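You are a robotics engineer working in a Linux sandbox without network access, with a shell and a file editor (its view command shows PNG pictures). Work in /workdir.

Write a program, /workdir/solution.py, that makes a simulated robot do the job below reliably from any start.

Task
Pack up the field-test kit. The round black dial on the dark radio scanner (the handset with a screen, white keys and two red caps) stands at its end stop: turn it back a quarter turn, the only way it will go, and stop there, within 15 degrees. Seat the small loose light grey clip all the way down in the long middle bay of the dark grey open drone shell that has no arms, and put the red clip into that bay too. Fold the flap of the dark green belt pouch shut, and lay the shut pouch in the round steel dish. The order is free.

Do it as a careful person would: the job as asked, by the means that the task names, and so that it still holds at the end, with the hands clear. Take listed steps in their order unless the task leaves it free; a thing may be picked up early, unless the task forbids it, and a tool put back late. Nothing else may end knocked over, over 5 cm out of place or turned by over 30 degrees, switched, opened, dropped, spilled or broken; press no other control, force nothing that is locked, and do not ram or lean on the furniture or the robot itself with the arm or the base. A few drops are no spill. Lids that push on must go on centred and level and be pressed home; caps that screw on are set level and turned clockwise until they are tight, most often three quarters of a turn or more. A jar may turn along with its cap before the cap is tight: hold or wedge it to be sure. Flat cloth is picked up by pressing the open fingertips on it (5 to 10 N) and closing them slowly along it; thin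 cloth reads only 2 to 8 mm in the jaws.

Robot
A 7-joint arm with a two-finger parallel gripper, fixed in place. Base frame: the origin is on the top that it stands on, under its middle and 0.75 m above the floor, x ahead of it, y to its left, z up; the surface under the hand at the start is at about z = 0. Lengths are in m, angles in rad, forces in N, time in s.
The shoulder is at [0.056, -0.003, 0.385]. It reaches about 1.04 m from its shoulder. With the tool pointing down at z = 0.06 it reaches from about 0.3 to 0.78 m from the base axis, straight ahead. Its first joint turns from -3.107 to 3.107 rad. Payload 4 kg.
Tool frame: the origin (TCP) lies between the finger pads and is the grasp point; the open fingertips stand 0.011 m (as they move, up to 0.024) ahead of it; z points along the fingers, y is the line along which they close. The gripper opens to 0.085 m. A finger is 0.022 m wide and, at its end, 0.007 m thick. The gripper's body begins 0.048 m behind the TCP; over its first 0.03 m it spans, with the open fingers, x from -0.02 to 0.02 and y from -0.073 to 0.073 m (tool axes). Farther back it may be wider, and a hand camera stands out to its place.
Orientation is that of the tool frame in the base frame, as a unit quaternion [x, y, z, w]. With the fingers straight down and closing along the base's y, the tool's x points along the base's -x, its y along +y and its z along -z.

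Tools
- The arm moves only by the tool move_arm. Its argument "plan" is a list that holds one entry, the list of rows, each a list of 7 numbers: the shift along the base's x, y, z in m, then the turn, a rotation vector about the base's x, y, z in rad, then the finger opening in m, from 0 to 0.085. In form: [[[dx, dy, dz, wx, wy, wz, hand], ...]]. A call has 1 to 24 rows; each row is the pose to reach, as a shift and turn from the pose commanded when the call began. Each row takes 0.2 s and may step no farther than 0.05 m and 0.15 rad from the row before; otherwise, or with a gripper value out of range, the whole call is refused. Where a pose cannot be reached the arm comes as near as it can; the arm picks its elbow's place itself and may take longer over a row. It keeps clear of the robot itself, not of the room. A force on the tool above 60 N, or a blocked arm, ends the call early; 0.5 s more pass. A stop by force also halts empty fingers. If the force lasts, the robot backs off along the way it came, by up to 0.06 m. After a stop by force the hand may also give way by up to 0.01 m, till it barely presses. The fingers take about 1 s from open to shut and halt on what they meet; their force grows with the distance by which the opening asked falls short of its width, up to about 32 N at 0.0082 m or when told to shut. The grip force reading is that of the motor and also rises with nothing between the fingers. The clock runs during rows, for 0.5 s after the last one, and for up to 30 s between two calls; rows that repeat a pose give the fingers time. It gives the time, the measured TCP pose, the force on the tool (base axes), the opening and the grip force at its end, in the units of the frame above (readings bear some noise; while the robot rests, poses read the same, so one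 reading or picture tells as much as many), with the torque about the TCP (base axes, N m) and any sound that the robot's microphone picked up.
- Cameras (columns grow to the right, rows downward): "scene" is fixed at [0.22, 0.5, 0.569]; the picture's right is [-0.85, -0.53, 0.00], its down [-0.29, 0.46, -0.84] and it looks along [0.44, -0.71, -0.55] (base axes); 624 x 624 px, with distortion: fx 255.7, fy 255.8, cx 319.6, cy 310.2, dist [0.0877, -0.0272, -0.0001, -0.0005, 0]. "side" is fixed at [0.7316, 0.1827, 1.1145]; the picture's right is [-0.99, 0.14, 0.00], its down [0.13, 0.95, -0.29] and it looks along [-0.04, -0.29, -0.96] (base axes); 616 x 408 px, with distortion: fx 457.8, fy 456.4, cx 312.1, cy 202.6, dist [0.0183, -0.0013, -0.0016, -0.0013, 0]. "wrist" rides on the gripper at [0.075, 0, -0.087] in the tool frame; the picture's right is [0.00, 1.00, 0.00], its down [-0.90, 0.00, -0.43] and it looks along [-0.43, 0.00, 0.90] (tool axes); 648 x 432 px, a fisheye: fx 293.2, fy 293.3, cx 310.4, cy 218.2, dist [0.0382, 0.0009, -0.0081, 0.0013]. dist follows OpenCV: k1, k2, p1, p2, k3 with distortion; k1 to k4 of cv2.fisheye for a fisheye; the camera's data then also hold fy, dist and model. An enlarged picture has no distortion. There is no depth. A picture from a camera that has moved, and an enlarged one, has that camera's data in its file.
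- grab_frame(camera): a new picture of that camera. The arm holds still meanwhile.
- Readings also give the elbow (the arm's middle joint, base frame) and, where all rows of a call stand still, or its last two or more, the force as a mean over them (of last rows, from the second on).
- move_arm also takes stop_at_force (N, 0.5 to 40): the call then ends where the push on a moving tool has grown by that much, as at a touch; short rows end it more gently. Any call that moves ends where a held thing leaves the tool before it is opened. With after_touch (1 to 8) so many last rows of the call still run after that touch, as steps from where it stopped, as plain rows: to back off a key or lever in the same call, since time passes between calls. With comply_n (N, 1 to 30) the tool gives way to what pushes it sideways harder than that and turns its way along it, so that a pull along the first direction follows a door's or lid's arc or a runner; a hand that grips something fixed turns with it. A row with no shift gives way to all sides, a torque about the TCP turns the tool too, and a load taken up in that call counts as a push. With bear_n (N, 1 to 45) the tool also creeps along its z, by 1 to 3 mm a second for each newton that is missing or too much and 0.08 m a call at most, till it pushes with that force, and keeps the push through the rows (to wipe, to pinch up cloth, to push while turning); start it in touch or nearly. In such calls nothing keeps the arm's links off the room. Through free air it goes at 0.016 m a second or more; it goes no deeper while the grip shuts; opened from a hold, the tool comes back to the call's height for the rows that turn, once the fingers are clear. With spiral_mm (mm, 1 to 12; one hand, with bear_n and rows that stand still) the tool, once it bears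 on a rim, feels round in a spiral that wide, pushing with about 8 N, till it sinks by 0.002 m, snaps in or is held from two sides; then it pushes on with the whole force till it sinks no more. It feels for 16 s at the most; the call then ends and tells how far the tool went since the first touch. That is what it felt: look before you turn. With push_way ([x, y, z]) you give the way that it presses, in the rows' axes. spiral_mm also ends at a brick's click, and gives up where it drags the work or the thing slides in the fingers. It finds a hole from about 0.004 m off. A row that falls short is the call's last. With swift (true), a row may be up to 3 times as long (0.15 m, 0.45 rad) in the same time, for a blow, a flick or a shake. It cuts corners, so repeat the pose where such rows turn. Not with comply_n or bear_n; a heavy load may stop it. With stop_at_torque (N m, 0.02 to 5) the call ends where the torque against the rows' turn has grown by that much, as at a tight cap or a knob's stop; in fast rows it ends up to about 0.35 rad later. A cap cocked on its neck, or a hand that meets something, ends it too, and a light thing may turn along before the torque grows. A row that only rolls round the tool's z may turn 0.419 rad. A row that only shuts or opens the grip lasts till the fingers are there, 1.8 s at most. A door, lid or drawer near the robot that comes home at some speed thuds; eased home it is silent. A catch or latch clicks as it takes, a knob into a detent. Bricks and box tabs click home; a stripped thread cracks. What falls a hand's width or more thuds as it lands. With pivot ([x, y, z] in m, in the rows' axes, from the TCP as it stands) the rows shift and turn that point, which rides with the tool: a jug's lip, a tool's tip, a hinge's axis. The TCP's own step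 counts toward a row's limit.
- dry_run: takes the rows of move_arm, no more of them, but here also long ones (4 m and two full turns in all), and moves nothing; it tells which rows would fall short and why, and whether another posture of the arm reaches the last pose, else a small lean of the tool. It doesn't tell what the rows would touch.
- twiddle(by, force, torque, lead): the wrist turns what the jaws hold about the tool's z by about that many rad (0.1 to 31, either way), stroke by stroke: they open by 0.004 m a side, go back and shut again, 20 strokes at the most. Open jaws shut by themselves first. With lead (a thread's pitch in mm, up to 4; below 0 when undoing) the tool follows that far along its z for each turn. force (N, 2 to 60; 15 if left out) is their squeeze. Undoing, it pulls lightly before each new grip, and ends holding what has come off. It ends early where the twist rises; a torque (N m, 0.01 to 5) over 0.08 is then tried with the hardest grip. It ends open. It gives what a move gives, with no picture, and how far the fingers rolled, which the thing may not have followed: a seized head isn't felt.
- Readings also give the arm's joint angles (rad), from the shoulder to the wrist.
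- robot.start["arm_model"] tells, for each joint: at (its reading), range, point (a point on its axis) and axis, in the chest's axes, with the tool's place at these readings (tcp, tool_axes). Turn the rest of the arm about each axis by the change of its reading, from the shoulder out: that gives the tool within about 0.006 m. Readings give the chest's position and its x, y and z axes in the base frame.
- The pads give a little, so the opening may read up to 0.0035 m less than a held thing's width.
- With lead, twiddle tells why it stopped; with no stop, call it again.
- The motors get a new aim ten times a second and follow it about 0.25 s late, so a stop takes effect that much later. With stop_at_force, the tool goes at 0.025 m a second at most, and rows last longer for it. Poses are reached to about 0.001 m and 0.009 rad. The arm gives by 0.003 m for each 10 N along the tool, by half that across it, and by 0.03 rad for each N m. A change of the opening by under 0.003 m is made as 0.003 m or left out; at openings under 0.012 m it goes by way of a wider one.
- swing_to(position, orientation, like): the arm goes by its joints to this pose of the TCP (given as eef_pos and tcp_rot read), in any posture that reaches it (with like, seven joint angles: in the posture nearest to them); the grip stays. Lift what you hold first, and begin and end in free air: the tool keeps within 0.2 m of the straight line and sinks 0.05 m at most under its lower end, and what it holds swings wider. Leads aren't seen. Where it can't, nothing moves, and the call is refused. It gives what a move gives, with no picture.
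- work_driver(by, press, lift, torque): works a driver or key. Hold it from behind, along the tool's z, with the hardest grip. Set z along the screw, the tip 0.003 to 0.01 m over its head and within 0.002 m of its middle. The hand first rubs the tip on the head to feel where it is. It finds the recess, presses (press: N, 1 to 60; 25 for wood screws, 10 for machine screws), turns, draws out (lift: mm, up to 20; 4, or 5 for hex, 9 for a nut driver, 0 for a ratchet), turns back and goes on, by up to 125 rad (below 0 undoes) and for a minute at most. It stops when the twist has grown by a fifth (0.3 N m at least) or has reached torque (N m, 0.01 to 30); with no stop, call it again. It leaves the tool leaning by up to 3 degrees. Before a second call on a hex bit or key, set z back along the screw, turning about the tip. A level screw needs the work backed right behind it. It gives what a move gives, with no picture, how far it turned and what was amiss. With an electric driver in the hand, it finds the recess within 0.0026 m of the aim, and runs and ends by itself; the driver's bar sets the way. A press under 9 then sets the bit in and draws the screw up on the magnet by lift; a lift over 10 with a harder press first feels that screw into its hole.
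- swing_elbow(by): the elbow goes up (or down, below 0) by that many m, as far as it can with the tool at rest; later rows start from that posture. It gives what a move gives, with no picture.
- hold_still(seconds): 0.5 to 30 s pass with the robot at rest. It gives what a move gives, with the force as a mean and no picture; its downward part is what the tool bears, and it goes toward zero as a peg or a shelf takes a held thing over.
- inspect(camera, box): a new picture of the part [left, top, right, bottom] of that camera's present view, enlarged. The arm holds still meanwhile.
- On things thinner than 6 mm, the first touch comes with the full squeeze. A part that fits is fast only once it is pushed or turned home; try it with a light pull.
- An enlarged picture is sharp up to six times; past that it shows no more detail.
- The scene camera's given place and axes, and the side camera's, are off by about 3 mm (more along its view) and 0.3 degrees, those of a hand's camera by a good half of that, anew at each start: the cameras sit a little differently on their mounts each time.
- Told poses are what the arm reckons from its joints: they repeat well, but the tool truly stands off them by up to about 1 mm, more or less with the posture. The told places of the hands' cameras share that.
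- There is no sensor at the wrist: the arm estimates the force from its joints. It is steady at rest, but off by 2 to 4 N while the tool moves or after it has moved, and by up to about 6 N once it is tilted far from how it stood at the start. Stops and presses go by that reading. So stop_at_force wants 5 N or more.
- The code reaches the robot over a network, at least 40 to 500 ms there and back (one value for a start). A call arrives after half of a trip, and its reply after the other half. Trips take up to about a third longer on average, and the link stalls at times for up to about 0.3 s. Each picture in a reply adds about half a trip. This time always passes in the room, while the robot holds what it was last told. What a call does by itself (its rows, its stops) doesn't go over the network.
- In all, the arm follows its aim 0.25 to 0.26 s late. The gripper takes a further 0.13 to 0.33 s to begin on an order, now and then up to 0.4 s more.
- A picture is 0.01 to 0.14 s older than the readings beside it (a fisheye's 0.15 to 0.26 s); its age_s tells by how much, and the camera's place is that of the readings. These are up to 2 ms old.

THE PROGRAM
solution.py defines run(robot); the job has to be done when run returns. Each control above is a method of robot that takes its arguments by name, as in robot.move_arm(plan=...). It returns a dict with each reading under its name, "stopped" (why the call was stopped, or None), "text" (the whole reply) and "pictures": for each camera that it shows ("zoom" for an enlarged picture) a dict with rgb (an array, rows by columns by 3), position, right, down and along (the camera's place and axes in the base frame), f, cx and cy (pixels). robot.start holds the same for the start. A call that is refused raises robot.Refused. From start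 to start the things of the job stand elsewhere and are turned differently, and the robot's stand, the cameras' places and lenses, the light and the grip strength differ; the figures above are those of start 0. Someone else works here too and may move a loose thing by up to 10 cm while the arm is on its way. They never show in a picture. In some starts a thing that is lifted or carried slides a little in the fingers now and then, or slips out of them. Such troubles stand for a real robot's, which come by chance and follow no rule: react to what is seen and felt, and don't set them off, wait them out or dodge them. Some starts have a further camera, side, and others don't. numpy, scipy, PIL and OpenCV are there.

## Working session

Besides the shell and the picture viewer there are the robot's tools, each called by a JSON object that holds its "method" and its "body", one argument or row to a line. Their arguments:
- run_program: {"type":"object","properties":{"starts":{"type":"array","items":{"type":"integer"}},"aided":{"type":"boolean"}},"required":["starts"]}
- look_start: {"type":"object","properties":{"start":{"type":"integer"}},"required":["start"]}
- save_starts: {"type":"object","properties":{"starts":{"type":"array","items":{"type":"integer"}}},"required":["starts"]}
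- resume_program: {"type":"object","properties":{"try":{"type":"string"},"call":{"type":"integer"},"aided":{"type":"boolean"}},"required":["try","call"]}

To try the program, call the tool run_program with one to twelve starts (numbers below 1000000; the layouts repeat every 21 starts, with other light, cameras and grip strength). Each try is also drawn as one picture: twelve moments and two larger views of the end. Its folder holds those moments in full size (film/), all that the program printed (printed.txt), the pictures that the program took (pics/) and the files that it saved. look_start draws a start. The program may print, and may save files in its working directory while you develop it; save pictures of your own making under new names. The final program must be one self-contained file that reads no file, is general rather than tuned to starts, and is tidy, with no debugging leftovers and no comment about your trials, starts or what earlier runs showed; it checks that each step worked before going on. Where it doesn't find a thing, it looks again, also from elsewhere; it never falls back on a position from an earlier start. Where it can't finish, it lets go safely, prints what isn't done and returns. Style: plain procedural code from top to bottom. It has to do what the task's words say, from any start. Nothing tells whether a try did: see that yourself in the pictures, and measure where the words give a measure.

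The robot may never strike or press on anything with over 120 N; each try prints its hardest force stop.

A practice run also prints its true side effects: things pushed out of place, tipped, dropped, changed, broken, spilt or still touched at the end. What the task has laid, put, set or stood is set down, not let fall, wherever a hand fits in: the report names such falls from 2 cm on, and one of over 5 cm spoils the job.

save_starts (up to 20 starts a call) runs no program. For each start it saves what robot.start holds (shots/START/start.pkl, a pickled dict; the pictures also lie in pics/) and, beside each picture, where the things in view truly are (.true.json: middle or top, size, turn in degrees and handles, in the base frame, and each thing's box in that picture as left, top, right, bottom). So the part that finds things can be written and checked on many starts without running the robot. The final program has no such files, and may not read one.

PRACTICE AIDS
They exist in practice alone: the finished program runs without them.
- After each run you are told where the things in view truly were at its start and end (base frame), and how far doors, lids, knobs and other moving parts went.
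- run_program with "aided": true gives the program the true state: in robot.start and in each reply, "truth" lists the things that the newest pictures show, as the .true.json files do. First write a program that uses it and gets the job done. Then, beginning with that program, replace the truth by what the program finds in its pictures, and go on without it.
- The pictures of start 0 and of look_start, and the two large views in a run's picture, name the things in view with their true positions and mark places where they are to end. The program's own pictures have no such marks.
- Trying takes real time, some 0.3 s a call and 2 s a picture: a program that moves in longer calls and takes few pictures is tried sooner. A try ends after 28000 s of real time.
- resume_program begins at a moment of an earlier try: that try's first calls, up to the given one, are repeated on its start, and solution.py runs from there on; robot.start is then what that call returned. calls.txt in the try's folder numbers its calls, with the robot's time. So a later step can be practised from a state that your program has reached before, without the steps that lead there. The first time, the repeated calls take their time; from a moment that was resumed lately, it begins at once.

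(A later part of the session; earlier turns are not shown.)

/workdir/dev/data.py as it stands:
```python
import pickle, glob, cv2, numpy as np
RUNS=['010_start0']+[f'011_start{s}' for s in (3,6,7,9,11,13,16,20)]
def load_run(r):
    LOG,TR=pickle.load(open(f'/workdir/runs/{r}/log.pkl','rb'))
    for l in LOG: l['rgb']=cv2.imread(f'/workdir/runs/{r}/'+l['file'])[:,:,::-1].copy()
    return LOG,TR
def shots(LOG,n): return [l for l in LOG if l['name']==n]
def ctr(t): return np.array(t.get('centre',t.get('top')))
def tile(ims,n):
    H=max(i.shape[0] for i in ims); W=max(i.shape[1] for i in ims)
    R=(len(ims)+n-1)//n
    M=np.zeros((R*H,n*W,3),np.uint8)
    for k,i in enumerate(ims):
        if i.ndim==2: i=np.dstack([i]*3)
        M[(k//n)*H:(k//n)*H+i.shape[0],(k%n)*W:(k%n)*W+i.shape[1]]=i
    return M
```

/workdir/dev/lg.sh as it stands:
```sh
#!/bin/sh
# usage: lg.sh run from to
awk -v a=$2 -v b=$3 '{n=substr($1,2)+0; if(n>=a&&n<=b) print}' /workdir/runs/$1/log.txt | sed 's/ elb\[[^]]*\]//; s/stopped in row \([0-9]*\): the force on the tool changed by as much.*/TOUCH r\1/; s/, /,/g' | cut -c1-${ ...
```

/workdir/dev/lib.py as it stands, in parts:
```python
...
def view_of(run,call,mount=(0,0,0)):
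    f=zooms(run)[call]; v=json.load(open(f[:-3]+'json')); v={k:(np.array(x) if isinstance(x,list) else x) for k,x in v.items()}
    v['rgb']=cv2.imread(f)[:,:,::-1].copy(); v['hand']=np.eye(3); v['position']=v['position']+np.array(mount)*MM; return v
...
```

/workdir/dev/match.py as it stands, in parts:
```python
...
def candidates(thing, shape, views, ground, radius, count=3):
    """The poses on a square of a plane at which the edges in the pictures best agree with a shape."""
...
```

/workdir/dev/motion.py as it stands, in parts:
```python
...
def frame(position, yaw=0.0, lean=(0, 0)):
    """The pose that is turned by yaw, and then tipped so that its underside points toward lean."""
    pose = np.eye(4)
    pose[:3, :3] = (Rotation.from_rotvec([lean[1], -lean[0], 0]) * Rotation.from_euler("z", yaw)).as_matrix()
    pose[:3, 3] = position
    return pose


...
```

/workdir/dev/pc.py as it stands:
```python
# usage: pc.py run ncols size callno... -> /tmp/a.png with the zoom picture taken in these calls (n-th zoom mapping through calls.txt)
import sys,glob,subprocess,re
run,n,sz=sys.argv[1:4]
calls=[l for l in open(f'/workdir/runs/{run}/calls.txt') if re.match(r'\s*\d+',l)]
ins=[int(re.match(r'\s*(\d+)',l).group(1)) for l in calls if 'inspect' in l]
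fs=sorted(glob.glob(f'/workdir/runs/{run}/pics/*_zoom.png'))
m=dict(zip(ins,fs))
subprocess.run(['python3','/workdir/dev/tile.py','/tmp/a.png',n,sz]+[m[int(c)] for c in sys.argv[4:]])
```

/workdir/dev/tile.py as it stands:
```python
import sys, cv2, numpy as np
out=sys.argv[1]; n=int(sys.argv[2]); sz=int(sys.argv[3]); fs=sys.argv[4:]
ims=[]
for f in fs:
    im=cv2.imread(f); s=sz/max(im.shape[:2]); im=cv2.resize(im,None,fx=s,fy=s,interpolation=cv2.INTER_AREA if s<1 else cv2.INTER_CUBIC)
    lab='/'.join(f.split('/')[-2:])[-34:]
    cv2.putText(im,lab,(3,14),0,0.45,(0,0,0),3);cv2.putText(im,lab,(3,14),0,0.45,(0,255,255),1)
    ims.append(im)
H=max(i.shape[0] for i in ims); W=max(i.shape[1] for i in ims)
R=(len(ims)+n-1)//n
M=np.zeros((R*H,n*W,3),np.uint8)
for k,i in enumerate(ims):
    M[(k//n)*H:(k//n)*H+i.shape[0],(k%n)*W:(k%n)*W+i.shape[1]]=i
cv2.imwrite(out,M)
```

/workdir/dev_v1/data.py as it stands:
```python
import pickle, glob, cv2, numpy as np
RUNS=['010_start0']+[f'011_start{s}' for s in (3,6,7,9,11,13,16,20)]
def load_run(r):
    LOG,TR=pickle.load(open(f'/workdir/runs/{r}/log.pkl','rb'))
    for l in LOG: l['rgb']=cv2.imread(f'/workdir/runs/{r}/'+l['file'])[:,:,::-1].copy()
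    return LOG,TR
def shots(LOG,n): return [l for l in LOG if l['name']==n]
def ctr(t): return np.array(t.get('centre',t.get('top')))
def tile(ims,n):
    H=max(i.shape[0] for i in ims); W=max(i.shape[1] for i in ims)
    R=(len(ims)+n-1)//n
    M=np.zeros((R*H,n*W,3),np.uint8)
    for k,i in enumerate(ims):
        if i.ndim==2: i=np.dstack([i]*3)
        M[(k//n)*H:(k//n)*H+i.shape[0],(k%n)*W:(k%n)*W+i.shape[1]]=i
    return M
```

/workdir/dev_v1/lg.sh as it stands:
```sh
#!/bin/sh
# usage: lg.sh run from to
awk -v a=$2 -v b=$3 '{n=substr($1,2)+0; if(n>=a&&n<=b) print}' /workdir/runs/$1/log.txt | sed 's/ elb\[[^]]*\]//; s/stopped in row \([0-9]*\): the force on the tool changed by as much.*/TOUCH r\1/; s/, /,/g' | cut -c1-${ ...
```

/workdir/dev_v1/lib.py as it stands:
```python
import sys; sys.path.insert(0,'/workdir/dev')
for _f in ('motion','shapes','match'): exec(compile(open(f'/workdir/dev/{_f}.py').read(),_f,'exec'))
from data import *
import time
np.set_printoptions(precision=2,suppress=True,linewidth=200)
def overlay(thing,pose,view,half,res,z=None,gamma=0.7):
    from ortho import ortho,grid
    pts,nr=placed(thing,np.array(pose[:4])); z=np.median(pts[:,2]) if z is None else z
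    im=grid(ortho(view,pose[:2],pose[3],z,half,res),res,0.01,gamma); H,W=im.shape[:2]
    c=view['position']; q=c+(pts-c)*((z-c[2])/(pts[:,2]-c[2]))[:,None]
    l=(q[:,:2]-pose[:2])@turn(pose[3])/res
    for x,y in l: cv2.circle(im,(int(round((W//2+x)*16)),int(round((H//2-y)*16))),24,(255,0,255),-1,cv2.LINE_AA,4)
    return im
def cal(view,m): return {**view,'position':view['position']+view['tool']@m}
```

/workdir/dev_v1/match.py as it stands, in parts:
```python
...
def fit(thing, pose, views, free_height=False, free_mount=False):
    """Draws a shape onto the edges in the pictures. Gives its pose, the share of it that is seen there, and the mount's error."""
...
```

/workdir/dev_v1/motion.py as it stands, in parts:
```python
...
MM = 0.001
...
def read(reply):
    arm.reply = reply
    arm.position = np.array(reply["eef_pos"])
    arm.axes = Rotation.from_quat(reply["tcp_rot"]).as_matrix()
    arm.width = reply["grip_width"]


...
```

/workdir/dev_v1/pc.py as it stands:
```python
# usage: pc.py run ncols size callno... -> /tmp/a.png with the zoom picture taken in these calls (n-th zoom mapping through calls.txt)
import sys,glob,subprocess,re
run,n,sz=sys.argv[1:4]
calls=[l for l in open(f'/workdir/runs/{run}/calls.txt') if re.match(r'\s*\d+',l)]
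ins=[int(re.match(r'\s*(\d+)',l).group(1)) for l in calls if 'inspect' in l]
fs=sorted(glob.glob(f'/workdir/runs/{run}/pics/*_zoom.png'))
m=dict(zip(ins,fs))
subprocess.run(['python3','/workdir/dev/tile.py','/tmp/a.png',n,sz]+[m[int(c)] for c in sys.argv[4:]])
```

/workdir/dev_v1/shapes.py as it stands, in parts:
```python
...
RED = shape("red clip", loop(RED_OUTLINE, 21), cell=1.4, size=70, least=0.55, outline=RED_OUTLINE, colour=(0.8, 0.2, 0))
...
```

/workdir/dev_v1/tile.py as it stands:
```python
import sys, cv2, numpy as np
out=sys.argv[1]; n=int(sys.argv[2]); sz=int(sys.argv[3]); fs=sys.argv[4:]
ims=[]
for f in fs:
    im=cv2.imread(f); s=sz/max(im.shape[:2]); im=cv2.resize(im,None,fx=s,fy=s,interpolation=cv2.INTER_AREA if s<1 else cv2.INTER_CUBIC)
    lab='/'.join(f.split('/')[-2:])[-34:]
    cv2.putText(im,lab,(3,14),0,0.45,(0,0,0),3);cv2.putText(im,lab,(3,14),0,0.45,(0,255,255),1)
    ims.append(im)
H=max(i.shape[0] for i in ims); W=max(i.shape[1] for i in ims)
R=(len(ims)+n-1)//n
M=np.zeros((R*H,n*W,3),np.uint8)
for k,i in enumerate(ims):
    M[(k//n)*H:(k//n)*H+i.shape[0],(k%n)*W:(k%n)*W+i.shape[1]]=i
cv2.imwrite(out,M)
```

```bash
cd /workdir; dev/lg.sh 013_start4 0 200 200 | head -150
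```

```text
[1 0]  swing [453.7,-69.3,479.7] [-0.2,-0.2,0.0,1.9,0.0,0.8,0.0] 
[8 8] spot drone shell 0.008 [0.82,0.44,0.44] ([647.3,-61.1,0.0],-131.0) truth [647.0,-63.0,2.0] y-131.0 t 
[9 8] spot pouch 0.008 [0.74,0.29,0.29] ([585.7,-174.6,0.0],-146.4) truth [585.0,-176.0,16.0] y-146.0 t0 
[10 8] spot grey clip 0.008 [0.74,0.63,0.54] ([541.2,115.5,0.0],-157.4) truth [542.0,113.0,10.0] y-110.0 t0 
[11 8] spot red clip 0.008 [0.8,0.8,0.33] ([530.7,-21.7,0.0],125.3) truth [530.0,-22.0,11.0] y96.0 t0 
[12 8] spot scanner 0.008 [0.76,0.34,0.34] ([808.5,-237.6,0.0],-136.5) 
[13 8] spot dish 0.008 [0.66,0.25,0.25] ([995.5,-162.0,0.0],0.0) truth [994.0,-161.0,21.0] y-129.0 t0 
[14 8]  swing [617.5,-58.1,149.8] [-0.1,0.9,0.0,1.4,-0.0,0.9,0.0] 
[15 52] spot drone shell 0.015 [0.66,0.36,0.36] ([646.2,-61.7,0.0],-131.0) truth [647.0,-63.0,2.0] y-131.0 t 
[16 52]  swing [646.4,-61.5,149.8] [-0.1,0.9,0.0,1.3,-0.0,1.0,0.0] 
[18 54]  swing [646.2,-61.9,149.9] [-0.1,0.9,0.0,1.3,-0.0,0.9,-1.7] 
[20 60]  swing [646.1,-61.8,150.0] [-0.1,0.9,-0.0,1.3,0.0,1.0,1.7] 
[21 71] fit {'free_mount': True} 0.95 [647.6,-61.8,0.0] [-0.1,0.5,2.7]
[22 71]  swing [557.4,-165.2,150.0] [-0.3,0.8,0.0,1.6,-0.0,0.8,0.0] 
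[23 77] spot pouch 0.015 [0.95,0.93,0.48,0.41] ([585.8,-175.2,0.0],-146.3) truth [585.0,-176.0,16.0] y-146.0 t0 
[23 77] flap shut False -0.0
[24 80]  fingers 0 0.0 32.1 [-0.1,-1.0,-0.5]
[25 80]  swing [496.4,-235.3,150.4] [-0.5,0.7,-0.0,1.7,0.0,0.7,1.1] 
[26 85]  follow True p[496.2,-234.8,109.0] J[-0.5,0.8,-0.0,1.7,0.0,0.6,1.1] w0.0 err [-0.2,0.1,0.3] F [-0.6,0.4,-0.5]  
[27 85] spot pouch 0.015 [0.64,0.28,0.27] ([585.4,-175.4,0.0],-148.0) truth [585.0,-176.0,16.0] y-146.0 t0 
[28 86]  follow True p[493.9,-232.8,98.9] J[-0.5,0.8,-0.0,1.7,0.0,0.6,1.0] w0.0 err [-0.3,-0.5,0.2] F [-0.8,-1.0,-0.8]  
[29 89]  follow True p[494.2,-232.0,67.9] J[-0.5,0.9,-0.0,1.7,0.0,0.5,1.0] w0.0 err [-0.0,0.3,-0.8] F [-1.3,0.1,0.2]  
[30 93]  follow True p[568.1,-186.8,62.9] J[-0.4,1.0,0.0,1.5,0.0,0.7,0.9] w0.0 err [-0.3,-0.8,0.7] F [-2.1,-1.6,1.8]  
[31 93] TEXT ['heard: click']
[31 95]  follow False p[568.7,-185.3,59.8] J[-0.4,1.0,-0.0,1.5,0.0,0.7,0.9] w0.0 err [0.3,0.7,5.6] F [-0.3,-0.5,0.9] TOUCH r4
[32 96]  follow True p[567.8,-186.1,150.3] J[-0.4,0.8,-0.0,1.5,0.0,0.8,0.9] w0.0 err [-0.9,-0.8,0.3] F [0.3,0.4,-0.6]  
[33 98]  fingers 0.085 85.3 0.1 [0.2,0.8,-0.3]
[34 98]  swing [556.6,-166.2,150.2] [-0.3,0.8,0.0,1.6,-0.0,0.8,0.0] 
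[35 102] spot pouch 0.015 [0.79,0.34,0.33] ([585.9,-174.9,0.0],-147.0) truth [586.0,-176.0,16.0] y-146.0 t0 
[35 102] flap shut True 93.0
[36 102]  swing [887.5,-142.5,149.2] [-0.2,1.2,0.0,0.9,-0.0,0.5,0.0] 
[37 105] spot dish 0.015 [0.68,0.19,0.19] ([993.1,-162.1,0.0],0.0) truth [994.0,-161.0,21.0] y-129.0 t0 
[38 107]  fingers 0.058 58.5 0.0 [-2.3,-0.8,0.0]
[39 107]  swing [557.0,-194.2,149.9] [-0.8,0.9,-0.0,1.9,1.7,-0.9,-0.4] 
[40 114]  follow True p[556.1,-193.8,101.7] J[-0.9,1.0,-0.0,1.9,1.6,-0.9,-0.3] w58.5 err [-0.5,0.1,0.1] F [-2.9,-4.0,0.1]  
[41 114] spot pouch 0.015 [0.82,0.35,0.2] ([585.9,-176.9,0.0],-146.2) truth [586.0,-176.0,16.0] y-146.0 t0 
[42 115]  follow True p[556.5,-195.7,66.3] J[-0.9,1.1,-0.0,1.8,1.6,-0.9,-0.2] w58.5 err [-0.4,0.6,-0.3] F [-2.4,-3.2,0.4]  
[43 118]  follow True p[556.6,-196.0,36.5] J[-0.9,1.2,-0.0,1.8,1.6,-0.9,-0.2] w58.5 err [-0.3,0.3,-0.1] F [-2.3,-3.4,0.4]  
[44 120]  fingers 0 43.7 38.5 [-2.9,-3.1,3.3]
[45 122]  follow True p[556.7,-196.1,91.1] J[-0.9,1.1,-0.0,1.8,1.6,-0.9,-0.3] w43.7 err [-0.2,0.2,-0.5] F [-2.1,-4.3,-0.8]  
[46 126]  follow True p[961.2,-156.4,91.8] J[-0.2,1.4,-0.1,0.8,0.8,0.1,-0.7] w43.7 err [-0.0,0.2,0.2] F [-2.9,-0.8,-0.3]  
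[47 126] spot dish 0.12 [0.62,0.34,0.35] ([992.9,-162.1,0.0],0.0) truth [994.0,-161.0,21.0] y-129.0 t0 
[48 129]  follow True p[960.9,-156.8,62.5] J[-0.2,1.4,-0.1,0.8,0.8,0.1,-0.7] w43.7 err [-0.3,-0.2,-0.1] F [-2.3,-1.5,-0.1]  
[49 131]  follow True p[962.2,-156.8,51.5] J[-0.2,1.5,-0.1,0.7,0.8,0.0,-0.7] w43.7 err [1.0,-0.2,4.9] F [-3.2,-1.4,4.0]  
[50 133]  fingers 0.056 56.7 0.1 [-2.8,-0.9,-0.4]
[51 135]  follow True p[941.4,-152.7,106.4] J[-0.2,1.3,0.0,0.9,0.7,-0.0,-0.7] w56.4 err [-0.1,0.4,-0.2] F [-2.3,-1.6,0.8]  
[52 136]  follow True p[941.6,-153.9,150.0] J[-0.2,1.2,-0.1,1.0,0.8,0.0,-0.7] w56.4 err [0.1,-0.8,0.0] F [-2.5,-0.6,-0.3]  
[53 138]  fingers 0.085 85.3 0.0 [-2.4,-1.1,0.7]
[54 138]  swing [887.3,-144.1,150.3] [-0.2,1.2,-0.0,0.9,0.0,0.5,-0.0] 
[55 141] spot pouch 0.015 [0.71,0.25,0.28] ([997.9,-163.1,14.0],170.2) truth [998.0,-163.0,30.0] y170.0 t0 
[55 141] flap shut True 93.0
[56 141]  swing [512.1,108.8,150.1] [0.2,0.7,-0.0,1.8,0.0,0.7,-0.0] 
[57 144] spot grey clip 0.015 [0.9,0.6,0.61] ([539.7,113.2,0.0],-157.8) truth [542.0,113.0,10.0] y-110.0 t0 
[58 144]  swing [539.7,112.9,150.0] [0.2,0.7,-0.0,1.7,0.0,0.7,0.2] 
[59 147]  follow True p[539.6,113.0,84.0] J[0.2,0.9,-0.0,1.7,0.0,0.6,0.2] w85.3 err [-0.1,-0.2,-0.4] F [-1.9,0.0,-0.2]  
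[60 147] spot grey clip 0.015 [0.85,0.59,0.54] ([539.9,113.3,0.0],-157.7) truth [542.0,113.0,10.0] y-110.0 t0 
[61 149]  fingers 0.026 26.5 0.1 [-1.7,-0.2,-0.7]
[62 150]  follow True p[539.5,113.0,61.7] J[0.2,0.9,-0.0,1.7,0.0,0.5,0.1] w26.5 err [-0.4,-0.3,-0.7] F [-1.9,-0.5,0.5]  
[63 152]  follow True p[539.4,113.2,33.9] J[0.2,1.0,-0.0,1.7,0.0,0.5,0.1] w26.5 err [-0.5,-0.1,-0.5] F [-0.6,-0.6,-0.5]  
[64 154]  fingers 0 17.2 39.5 [-0.4,-0.7,-0.5]
[65 156]  follow True p[540.1,113.5,79.7] J[0.2,0.9,-0.0,1.7,0.0,0.6,0.1] w17.2 err [0.2,0.2,0.3] F [-1.9,-0.7,-1.0]  
[66 159]  follow True p[637.0,-72.7,79.6] J[-0.1,1.2,-0.4,0.9,0.6,1.4,2.1] w17.2 err [-0.4,0.1,-0.5] F [-1.0,2.6,-0.6]  
[67 159] spot drone shell 0.015 [0.7,0.3,0.3] ([647.6,-61.7,0.0],-130.9) truth [647.0,-63.0,2.0] y-131.0 t 
[68 161]  follow True p[637.8,-72.6,75.1] J[-0.1,1.2,-0.4,0.9,0.6,1.3,2.1] w17.2 err [0.4,0.2,-0.0] F [0.5,1.4,-0.4]  
[69 164]  follow True p[638.1,-73.2,37.0] J[-0.1,1.3,-0.3,0.9,0.6,1.3,2.1] w17.2 err [0.7,-0.4,2.2] F [-1.2,2.3,2.6]  
[70 166]  fingers 0.0205 20.8 0.1 [0.5,1.4,-0.3]
[71 168]  follow True p[647.2,-60.9,72.2] J[-0.1,1.3,-0.4,0.9,0.6,1.4,2.1] w20.8 err [0.0,0.5,0.3] F [-0.5,1.2,-1.6]  
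[72 170]  follow True p[647.1,-61.3,150.6] J[-0.1,1.1,-0.4,0.9,0.6,1.5,2.2] w20.8 err [-0.1,0.1,0.6] F [-0.1,1.8,-0.7]  
[73 172]  fingers 0.085 85.3 0.1 [0.3,2.1,-1.0]
[74 172]  swing [598.5,-78.5,150.0] [-0.1,0.8,0.0,1.5,-0.0,0.8,0.0] 
[75 179] spot grey clip 0.015 [0.86,0.58,0.55] ([629.4,-79.0,2.7],-42.0) truth [631.0,-78.0,12.0] y5.0 t0 
[76 179]  swing [500.6,-20.0,150.5] [-0.1,0.7,-0.0,1.9,0.0,0.6,-0.0] 
[77 181] spot red clip 0.015 [0.87,0.25,0.21] ([530.4,-23.0,0.0],125.2) truth [530.0,-22.0,11.0] y96.0 t0 
[78 181]  swing [520.3,-12.6,149.9] [-0.0,0.7,0.0,1.8,-0.0,0.7,-0.9] 
[79 186]  follow True p[520.3,-12.5,88.5] J[-0.0,0.8,0.0,1.8,-0.0,0.5,-0.9] w85.3 err [0.3,0.1,0.0] F [-0.6,0.1,-0.5]  
[80 186] spot red clip 0.015 [0.83,0.34,0.17] ([530.0,-21.9,0.0],125.1) truth [530.0,-22.0,11.0] y96.0 t0 
[81 188]  fingers 0.02 20.0 0.1 [-0.8,-0.1,-0.7]
[82 189]  follow True p[520.0,-11.2,66.9] J[-0.0,0.9,0.0,1.8,-0.0,0.5,-0.9] w20.0 err [0.4,0.3,0.4] F [-1.1,-0.3,0.0]  
[83 191]  follow True p[519.6,-11.5,38.8] J[-0.0,0.9,0.0,1.8,-0.0,0.4,-0.9] w20.0 err [0.0,0.0,0.3] F [-0.6,0.6,0.0]  
[84 193]  fingers 0 8.8 39.8 [-0.6,0.5,0.0]
[85 195]  follow True p[519.2,-11.4,83.7] J[-0.0,0.8,0.0,1.8,-0.0,0.5,-0.9] w8.8 err [-0.4,0.1,0.2] F [0.2,0.1,-1.4]  
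[86 198]  follow True p[639.0,-73.0,83.2] J[-0.4,1.1,-0.5,1.3,0.5,0.9,0.6] w8.8 err [-0.4,0.4,-0.3] F [-1.1,0.5,-0.2]  
[87 198] spot drone shell 0.015 [0.75,0.33,0.33] ([647.4,-62.1,0.0],-131.1) truth [647.0,-63.0,2.0] y-131.0 t 
[88 199]  follow True p[639.4,-74.1,78.5] J[-0.4,1.1,-0.5,1.3,0.5,0.9,0.6] w8.8 err [0.2,-0.3,0.0] F [0.0,-0.6,-0.7]  
[89 202]  follow True p[639.0,-73.9,53.9] J[-0.3,1.1,-0.4,1.3,0.5,0.8,0.6] w8.8 err [-0.2,-0.1,-0.1] F [-1.6,-0.1,-0.9]  
[90 203]  fingers 0.013 12.5 0.1 [-1.4,0.0,-0.9]
[91 205]  follow True p[639.1,-73.9,83.7] J[-0.4,1.1,-0.5,1.3,0.5,0.9,0.6] w12.5 err [-0.1,-0.1,-0.3] F [-1.3,-0.5,-0.3]  
[92 206]  follow True p[638.8,-74.2,149.9] J[-0.4,1.0,-0.5,1.3,0.5,1.0,0.6] w12.5 err [-0.4,-0.4,-0.1] F [-0.8,-0.7,-0.1]  
[93 208]  fingers 0.085 84.8 0.1 [-0.7,-0.8,-0.3]
[94 208]  swing [617.8,-59.2,149.5] [-0.1,0.9,-0.0,1.4,0.0,0.9,0.0] 
[95 211] spot red clip 0.015 [0.9,0.29,0.29] ([648.4,-62.0,2.7],-133.6) truth [649.0,-63.0,13.0] y-163.0 t0 
[96 211]  swing [780.2,-228.7,149.5] [-0.3,1.0,-0.0,1.1,0.0,0.6,0.0] 
[97 213] spot scanner 0.015 [0.83,0.31,0.3] ([806.9,-237.3,0.0],-136.7) truth [807.0,-238.0,13.0] y-136.0 t0 
[98 213] spot dial 0.006 [0.96,0.41,0.4] ([845.7,-234.7,0.0],-6.4) truth [847.0,-235.0,34.0] y t 180.0
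[99 216]  fingers 0.032 31.7 0.2 [-1.2,-0.7,-0.5]
[100 216]  swing [841.8,-231.5,149.8] [-0.2,1.2,0.0,0.7,0.2,0.9,-0.6] 
[101 220]  follow True p[842.4,-231.3,91.8] J[-0.2,1.3,0.0,0.7,0.3,0.8,-0.6] w31.7 err [0.7,0.1,0.7] F [-1.4,0.5,-0.2]  
[102 220] spot dial 0.006 [0.89,0.36,0.36] ([845.5,-234.7,0.0],-6.1) truth [847.0,-235.0,34.0] y t 180.0
[103 221]  follow True p[841.2,-231.3,76.2] J[-0.2,1.3,0.0,0.7,0.3,0.7,-0.6] w31.7 err [-0.3,0.1,0.1] F [-1.9,0.3,-0.6]  
[104 223]  follow True p[841.5,-231.3,56.1] J[-0.2,1.4,0.1,0.7,0.2,0.7,-0.6] w31.7 err [-0.0,0.1,-0.0] F [-1.8,0.5,-0.8]  
[105 224]  fingers 0.016 21.6 30.2 [-1.9,0.6,-0.4]
[106 228]  follow True p[840.8,-235.2,55.8] J[-0.5,1.4,-0.5,0.7,0.3,0.7,0.4] w21.6 err [0.5,0.1,-0.3] F [-1.0,-1.2,0.4]  
[107 230]  fingers 0.032 31.7 0.1 [-1.5,-1.3,0.4]
[108 231]  follow True p[840.0,-235.5,86.5] J[-0.5,1.3,-0.5,0.7,0.3,0.8,0.4] w31.7 err [-0.3,-0.2,0.4] F [-1.4,-2.7,0.2]  
[109 232]  follow True p[839.8,-235.1,149.5] J[-0.5,1.3,-0.5,0.7,0.3,0.9,0.4] w31.7 err [-0.5,0.2,-0.5] F [-1.1,-1.1,0.7]  
[110 234]  fingers 0.085 84.8 0.1 [-1.3,-0.9,1.1]
[111 234]  swing [778.1,-228.1,150.1] [-0.3,1.0,-0.0,1.1,0.0,0.6,0.0] 
[112 236] spot scanner 0.015 [0.86,0.37,0.27] ([807.2,-238.5,0.0],-135.1) truth [807.0,-239.0,13.0] y-135.0 t0 
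[113 236] spot dial 0.006 [0.97,0.43,0.4] ([846.0,-234.5,0.0],39.8) truth [847.0,-235.0,34.0] y t 135.6
[114 239]  fingers 0.032 32.0 0.1 [-2.5,0.2,-0.6]
[115 239]  swing [841.6,-231.4,149.7] [-0.2,1.2,0.0,0.7,0.2,0.8,-0.6] 
[116 243]  follow True p[842.9,-231.6,91.8] J[-0.2,1.3,0.0,0.7,0.2,0.8,-0.6] w32.0 err [0.9,-0.4,0.7] F [-1.8,0.9,0.5]  
[117 243] spot dial 0.006 [0.88,0.24,0.77] ([845.7,-234.5,0.0],39.9) truth [847.0,-235.0,34.0] y t 135.6
[118 244]  follow True p[841.8,-231.6,76.6] J[-0.2,1.3,0.1,0.7,0.2,0.7,-0.6] w32.0 err [0.1,-0.4,0.5] F [-1.2,0.1,1.0]  
[119 246]  follow True p[841.6,-231.5,55.4] J[-0.2,1.4,0.1,0.7,0.2,0.7,-0.6] w32.0 err [-0.1,-0.3,-0.7] F [-1.7,0.6,-0.2]  
[120 248]  fingers 0.016 22.1 33.5 [-1.3,-0.2,-0.1]
[121 252]  follow True p[840.3,-235.1,56.2] J[-0.5,1.4,-0.4,0.7,0.3,0.7,0.4] w22.1 err [-0.2,0.0,0.1] F [-0.7,-0.5,-1.3]  
[122 253]  fingers 0.032 32.0 0.1 [-0.9,-1.1,-1.6]
[123 254]  follow True p[840.1,-235.0,86.1] J[-0.5,1.3,-0.4,0.7,0.3,0.7,0.4] w32.0 err [-0.4,0.1,-0.0] F [-2.6,-1.3,0.0]  
[124 256]  follow True p[840.4,-235.3,149.8] J[-0.5,1.3,-0.4,0.7,0.3,0.8,0.4] w32.0 err [-0.1,-0.2,-0.2] F [-2.4,-1.1,0.2]  
[125 257]  fingers 0.085 84.8 0.1 [-2.2,-1.1,-0.2]
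[126 257]  swing [778.9,-229.2,149.9] [-0.3,1.0,-0.0,1.1,0.0,0.6,0.0] 
[127 260] spot scanner 0.015 [0.82,0.3,0.27] ([807.3,-240.6,0.0],-132.1) truth [807.0,-241.0,13.0] y-132.0 t0 
[128 260] spot dial 0.006 [0.97,0.4,0.43] ([845.7,-234.6,0.0],84.8) truth [847.0,-234.0,34.0] y t 93.9
[129 260]  swing [887.4,-142.8,149.3] [-0.2,1.2,-0.0,0.9,0.0,0.5,-0.0] 
[130 262] spot pouch 0.015 [0.78,0.15,0.32] ([999.2,-163.7,14.0],170.1) truth [998.0,-163.0,30.0] y170.0 t0 
[130 262] flap shut True 93.0
[131 262]  swing [599.2,-74.4,150.8] [-0.1,0.8,-0.0,1.5,-0.0,0.8,0.0] 
[132 264] spot grey clip 0.015 [0.89,0.6,0.61] ([627.6,-80.7,2.7],-47.6) truth [630.0,-79.0,12.0] y0.0 t0 
[133 264]  swing [619.2,-59.0,149.7] [-0.1,0.9,-0.0,1.4,0.0,0.9,-0.0] 
[134 266] spot red clip 0.015 [0.92,0.3,0.29] ([648.4,-61.8,2.7],-133.6) truth [649.0,-63.0,13.0] y-163.0 t0 
[135 266]  swing [778.5,-231.4,149.6] [-0.3,1.0,0.0,1.1,-0.0,0.6,0.0] 
[136 268] spot scanner 0.015 [0.85,0.28,0.3] ([807.0,-240.6,0.0],-132.1) truth [807.0,-241.0,13.0] y-132.0 t0 
[137 268] spot dial 0.006 [0.96,0.39,0.43] ([845.9,-234.7,0.0],84.8) truth [847.0,-234.0,34.0] y t 93.9
[138 270]  follow True p[778.9,-231.4,200.1] J[-0.3,1.0,0.0,1.1,-0.0,0.7,0.0] w84.8 err [0.2,0.0,0.1] F [-1.9,0.2,0.7]  
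```

```bash
cd /workdir; python3 dev/pc.py 013_start4 4 400 15 67 75 87 95 47 55 60
```

```text
(no output)
```

View /tmp/a.png

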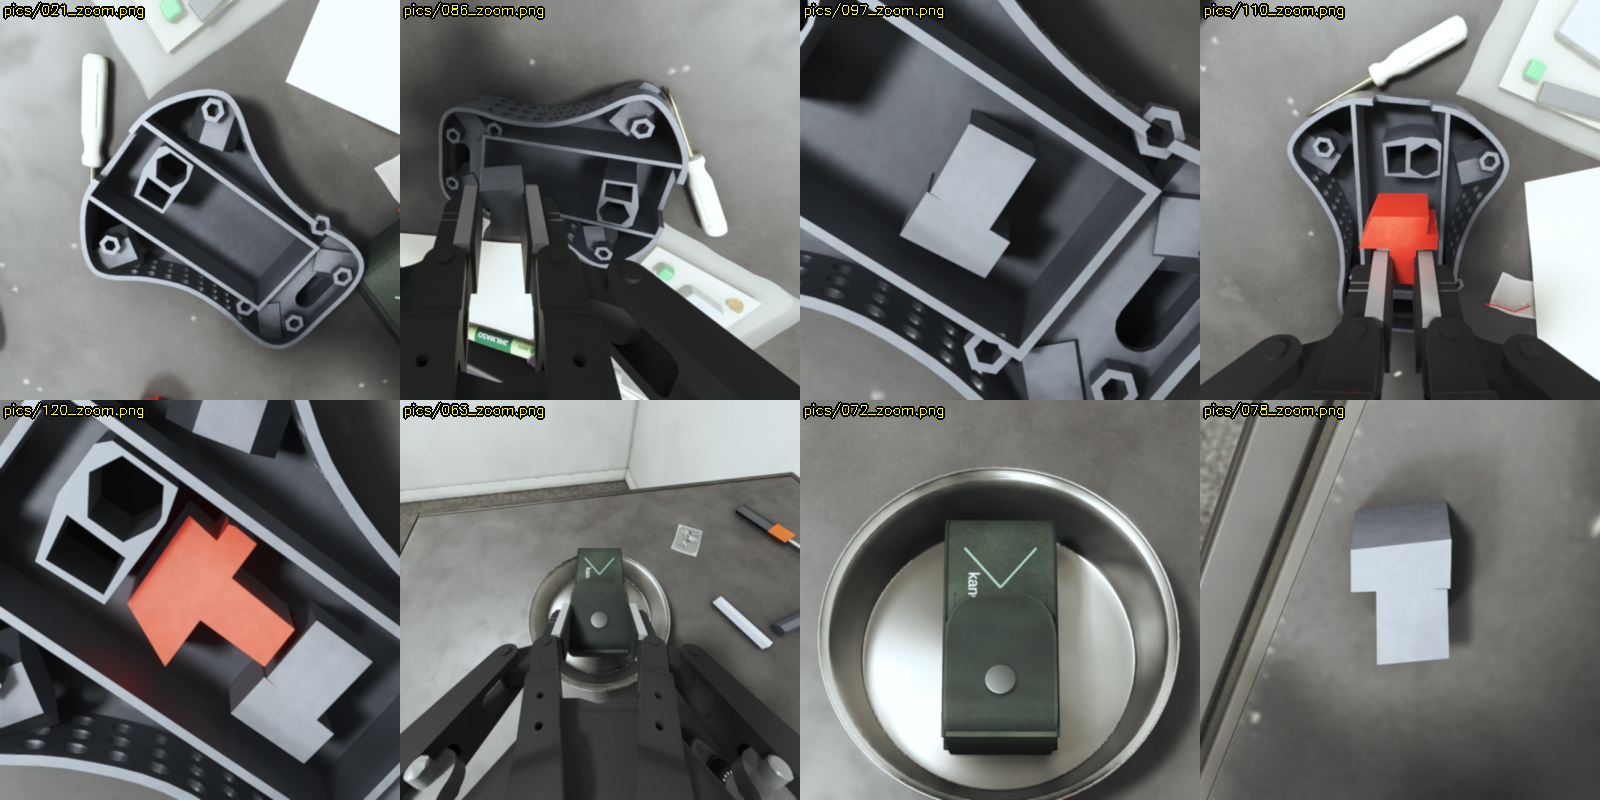

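```bash
cd /workdir; cat > /tmp/t.py <<'E'
exec(open('/workdir/dev/lib.py').read())
# all close looks at the red clip in v1 runs
cases=[]
for run in ['012_start0']+[f'013_start{k}' for k in range(1,11)]:
    mount=(0,0,0)
    for l in open(f'/workdir/runs/{run}/log.txt'):
        m=re.match(r"\[(\d+) \d+\] spot red clip ([\d.]+) \[.*?\] (.*?) truth \[(.*?)\] y(\S+) t(\d+)",l)
        if m and m[2]=='0.015': cases.append((run,int(m[1]),np.array(eval(m[4])),int(m[6])))
fs={'mask':reddish,'r-g':lambda r,g,b:r-g,'r':lambda r,g,b:r,'mask2':lambda r,g,b:(r+g)/2*np.clip((r-g-10)/50,0,1),'r-.6g':lambda r,g,b:r-0.6*g,
 'mask3':lambda r,g,b:(r+g)/2*np.clip((r-g)/(0.35*r+10),0,1)}
print(list(fs))
for run,call,p,t in cases:
    v=view_of(run,call); z=0.0027 if np.hypot(p[0]-640,p[1]+63)<60 and p[2]>11.5 else 0
    out=[]
    for name,f in fs.items():
        RED.colour=f
        shapes=RED.shapes[:1] if t<10 else RED.shapes
        ms=[max((fit(RED,s,c,[v]) for c in candidates(RED,s,[v],frame([*p[:2]*MM,z]),0.012,2)),key=lambda m:m.share) for s in shapes]
        out.append(round(float(max(m.share for m in ms)),2))
    print(run,call,p,t,out)
E
python3 /tmp/t.py
```

```text
['mask', 'r-g', 'r', 'mask2', 'r-.6g', 'mask3']
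012_start0 78 [526. -94.  11.] 0 [0.8, 0.67, 0.91, 0.86, 0.71, 0.89]
012_start0 81 [526. -94.  11.] 0 [0.87, 0.66, 0.84, 0.91, 0.67, 0.92]
012_start0 96 [644. -67.  13.] 0 [0.93, 0.73, 0.97, 0.94, 0.8, 0.96]
012_start0 135 [644. -67.  13.] 0 [0.94, 0.73, 0.97, 0.94, 0.77, 0.95]
013_start1 78 [457.  85.  11.] 0 [0.88, 0.44, 0.73, 0.89, 0.55, 0.68]
013_start1 81 [457.  85.  11.] 0 [0.98, 0.73, 0.93, 0.98, 0.92, 0.98]
013_start1 96 [596. -67.  13.] 0 [0.9, 0.77, 0.86, 0.87, 0.82, 0.94]
013_start1 135 [596. -67.  13.] 0 [0.87, 0.81, 0.96, 0.89, 0.88, 0.94]
013_start2 78 [524.  -1.  11.] 0 [0.83, 0.26, 0.84, 0.84, 0.42, 0.78]
013_start2 81 [524.  -1.  11.] 0 [0.85, 0.79, 0.87, 0.86, 0.86, 0.82]
013_start2 96 [645. -65.  14.] 90 [0.8, 0.76, 0.82, 0.79, 0.8, 0.75]
013_start2 99 [645. -65.  14.] 90 [0.89, 0.89, 0.85, 0.89, 0.79, 0.77]
013_start2 138 [645. -65.  14.] 90 [0.89, 0.88, 0.84, 0.89, 0.85, 0.89]
013_start2 141 [645. -65.  14.] 90 [0.89, 0.88, 0.86, 0.89, 0.85, 0.89]
013_start3 78 [530. -18.  11.] 0 [0.77, 0.61, 0.87, 0.83, 0.68, 0.84]
013_start3 81 [530. -18.  11.] 0 [0.87, 0.59, 0.85, 0.84, 0.73, 0.76]
013_start3 96 [649. -59.  14.] 90 [0.76, 0.84, 0.76, 0.84, 0.84, 0.84]
013_start3 99 [649. -59.  14.] 90 [0.0, 0.0, 0.09, 0.0, 0.09, 0.0]
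013_start3 102 [649. -59.  14.] 90 [0.0, 0.02, 0.23, 0.0, 0.22, 0.03]
013_start3 106 [649. -59.  14.] 90 [0.0, 0.0, 0.18, 0.0, 0.18, 0.0]
013_start3 109 [649. -59.  14.] 90 [0.58, 0.63, 0.67, 0.63, 0.65, 0.66]
013_start3 214 [649. -59.  14.] 90 [0.59, 0.65, 0.67, 0.65, 0.65, 0.68]
013_start3 217 [649. -59.  14.] 90 [0.62, 0.72, 0.73, 0.69, 0.74, 0.71]
013_start4 77 [530. -22.  11.] 0 [0.63, 0.46, 0.66, 0.63, 0.42, 0.58]
013_start4 80 [530. -22.  11.] 0 [0.51, 0.54, 0.63, 0.52, 0.61, 0.46]
013_start4 95 [649. -63.  13.] 0 [0.56, 0.56, 0.69, 0.61, 0.65, 0.62]
013_start4 134 [649. -63.  13.] 0 [0.59, 0.58, 0.73, 0.62, 0.67, 0.64]
013_start5 77 [525. -90.  11.] 0 [0.89, 0.42, 0.86, 0.9, 0.69, 0.91]
013_start5 80 [525. -90.  11.] 0 [0.92, 0.79, 0.92, 0.92, 0.87, 0.91]
013_start5 95 [648. -64.  18.] 90 [0.83, 0.82, 0.82, 0.82, 0.72, 0.81]
013_start5 98 [648. -64.  18.] 90 [0.0, 0.04, 0.26, 0.02, 0.23, 0.06]
013_start5 101 [648. -64.  18.] 90 [0.22, 0.19, 0.26, 0.17, 0.28, 0.19]
013_start5 105 [648. -64.  18.] 90 [0.0, 0.03, 0.25, 0.0, 0.24, 0.04]
013_start5 108 [648. -64.  18.] 90 [0.65, 0.6, 0.62, 0.64, 0.6, 0.67]
013_start5 147 [648. -64.  18.] 90 [0.64, 0.53, 0.61, 0.62, 0.57, 0.66]
013_start5 150 [648. -64.  18.] 90 [0.0, 0.03, 0.22, 0.0, 0.22, 0.04]
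013_start5 153 [648. -64.  18.] 90 [0.22, 0.19, 0.26, 0.16, 0.27, 0.19]
013_start5 157 [648. -64.  18.] 90 [0.0, 0.03, 0.23, 0.0, 0.22, 0.05]
013_start5 160 [648. -64.  18.] 90 [0.0, 0.03, 0.24, 0.0, 0.23, 0.05]
013_start5 163 [648. -64.  18.] 90 [0.23, 0.19, 0.26, 0.15, 0.24, 0.19]
013_start5 167 [648. -64.  18.] 90 [0.0, 0.03, 0.24, 0.0, 0.23, 0.05]
013_start5 170 [648. -64.  18.] 90 [0.0, 0.01, 0.18, 0.0, 0.18, 0.02]
013_start5 173 [648. -64.  18.] 90 [0.19, 0.2, 0.28, 0.19, 0.27, 0.2]
013_start5 177 [648. -64.  18.] 90 [0.0, 0.02, 0.18, 0.0, 0.18, 0.02]
013_start5 180 [648. -64.  18.] 90 [0.0, 0.02, 0.24, 0.0, 0.24, 0.04]
013_start5 183 [648. -64.  18.] 90 [0.0, 0.17, 0.24, 0.0, 0.25, 0.18]
013_start5 186 [648. -64.  18.] 90 [0.01, 0.05, 0.27, 0.03, 0.3, 0.07]
013_start5 189 [648. -64.  18.] 90 [0.23, 0.19, 0.27, 0.16, 0.27, 0.2]
013_start6 77 [573. -26.  11.] 0 [0.68, 0.48, 0.75, 0.69, 0.5, 0.73]
013_start6 80 [573. -26.  11.] 0 [0.84, 0.65, 0.88, 0.84, 0.83, 0.84]
013_start6 95 [695. -64.  13.] 0 [0.76, 0.67, 0.86, 0.79, 0.77, 0.81]
013_start6 134 [695. -64.  13.] 0 [0.84, 0.73, 0.92, 0.88, 0.86, 0.91]
013_start7 78 [460. 118.  11.] 0 [0.71, 0.53, 0.8, 0.75, 0.65, 0.77]
013_start7 81 [460. 118.  11.] 0 [0.67, 0.66, 0.74, 0.66, 0.71, 0.68]
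013_start7 96 [601. -61.  14.] 90 [0.67, 0.77, 0.75, 0.71, 0.78, 0.72]
013_start7 99 [601. -61.  14.] 90 [0.69, 0.7, 0.69, 0.69, 0.67, 0.71]
013_start7 102 [601. -61.  14.] 90 [0.36, 0.38, 0.43, 0.37, 0.4, 0.36]
013_start7 105 [601. -61.  14.] 90 [0.42, 0.36, 0.42, 0.42, 0.44, 0.4]
013_start7 109 [601. -61.  14.] 90 [0.39, 0.36, 0.43, 0.36, 0.42, 0.41]
013_start7 112 [601. -61.  14.] 90 [0.71, 0.68, 0.56, 0.72, 0.69, 0.75]
013_start7 115 [601. -61.  14.] 90 [0.53, 0.52, 0.4, 0.51, 0.39, 0.43]
013_start7 119 [601. -61.  14.] 90 [0.7, 0.67, 0.58, 0.73, 0.71, 0.75]
013_start7 122 [601. -61.  14.] 90 [0.75, 0.85, 0.83, 0.78, 0.84, 0.81]
013_start7 176 [601. -61.  14.] 90 [0.74, 0.85, 0.82, 0.8, 0.84, 0.83]
013_start7 179 [601. -61.  14.] 90 [0.62, 0.64, 0.63, 0.65, 0.63, 0.66]
013_start8 111 [500. -12.  11.] 0 [0.68, 0.53, 0.79, 0.71, 0.57, 0.81]
013_start8 114 [500. -12.  11.] 0 [0.66, 0.51, 0.7, 0.69, 0.54, 0.71]
013_start8 122 [479. -16.  11.] 90 [0.63, 0.62, 0.75, 0.68, 0.59, 0.69]
013_start8 125 [479. -16.  11.] 90 [0.0, 0.0, 0.0, 0.0, 0.0, 0.0]
013_start8 128 [479. -16.  11.] 90 [0.0, 0.0, 0.0, 0.0, 0.0, 0.0]
013_start8 132 [479. -16.  11.] 90 [0.0, 0.0, 0.0, 0.0, 0.0, 0.0]
013_start8 135 [479. -16.  11.] 90 [0.0, 0.0, 0.0, 0.0, 0.0, 0.0]
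013_start8 138 [479. -16.  11.] 90 [0.0, 0.0, 0.0, 0.0, 0.0, 0.0]
013_start8 142 [479. -16.  11.] 90 [0.0, 0.0, 0.0, 0.0, 0.0, 0.0]
013_start8 145 [479. -16.  11.] 90 [0.0, 0.0, 0.0, 0.0, 0.0, 0.0]
013_start8 238 [479. -16.  11.] 90 [0.0, 0.0, 0.0, 0.0, 0.0, 0.0]
013_start8 241 [479. -16.  11.] 90 [0.0, 0.0, 0.0, 0.0, 0.0, 0.0]
013_start8 244 [479. -16.  11.] 90 [0.0, 0.0, 0.0, 0.0, 0.0, 0.0]
013_start8 248 [479. -16.  11.] 90 [0.0, 0.0, 0.0, 0.0, 0.0, 0.0]
013_start8 251 [479. -16.  11.] 90 [0.0, 0.0, 0.0, 0.0, 0.0, 0.0]
013_start9 111 [497.   7.  11.] 0 [0.7, 0.46, 0.74, 0.71, 0.54, 0.72]
013_start9 114 [497.   7.  11.] 0 [0.65, 0.59, 0.71, 0.67, 0.64, 0.63]
013_start9 122 [497.   6.  11.] 0 [0.7, 0.45, 0.73, 0.69, 0.54, 0.71]
013_start9 125 [497.   6.  11.] 0 [0.64, 0.6, 0.72, 0.67, 0.64, 0.63]
013_start9 133 [486.  -7.  11.] 90 [0.6, 0.59, 0.65, 0.6, 0.62, 0.68]
013_start9 136 [486.  -7.  11.] 90 [0.0, 0.0, 0.0, 0.0, 0.0, 0.0]
013_start9 139 [486.  -7.  11.] 90 [0.0, 0.0, 0.0, 0.0, 0.0, 0.0]
013_start9 143 [486.  -7.  11.] 90 [0.0, 0.0, 0.0, 0.0, 0.0, 0.0]
013_start9 146 [486.  -7.  11.] 90 [0.0, 0.0, 0.0, 0.0, 0.0, 0.0]
013_start9 239 [486.  -7.  11.] 90 [0.0, 0.0, 0.0, 0.0, 0.0, 0.0]
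013_start9 242 [486.  -7.  11.] 90 [0.0, 0.0, 0.0, 0.0, 0.0, 0.0]
013_start10 75 [521. -23.  11.] 0 [0.79, 0.65, 0.91, 0.87, 0.76, 0.88]
013_start10 78 [521. -23.  11.] 0 [0.92, 0.85, 0.94, 0.92, 0.91, 0.93]
013_start10 93 [644. -65.  13.] 0 [0.81, 0.68, 0.85, 0.82, 0.76, 0.87]
013_start10 162 [644. -65.  13.] 0 [0.77, 0.69, 0.84, 0.78, 0.78, 0.82]
```

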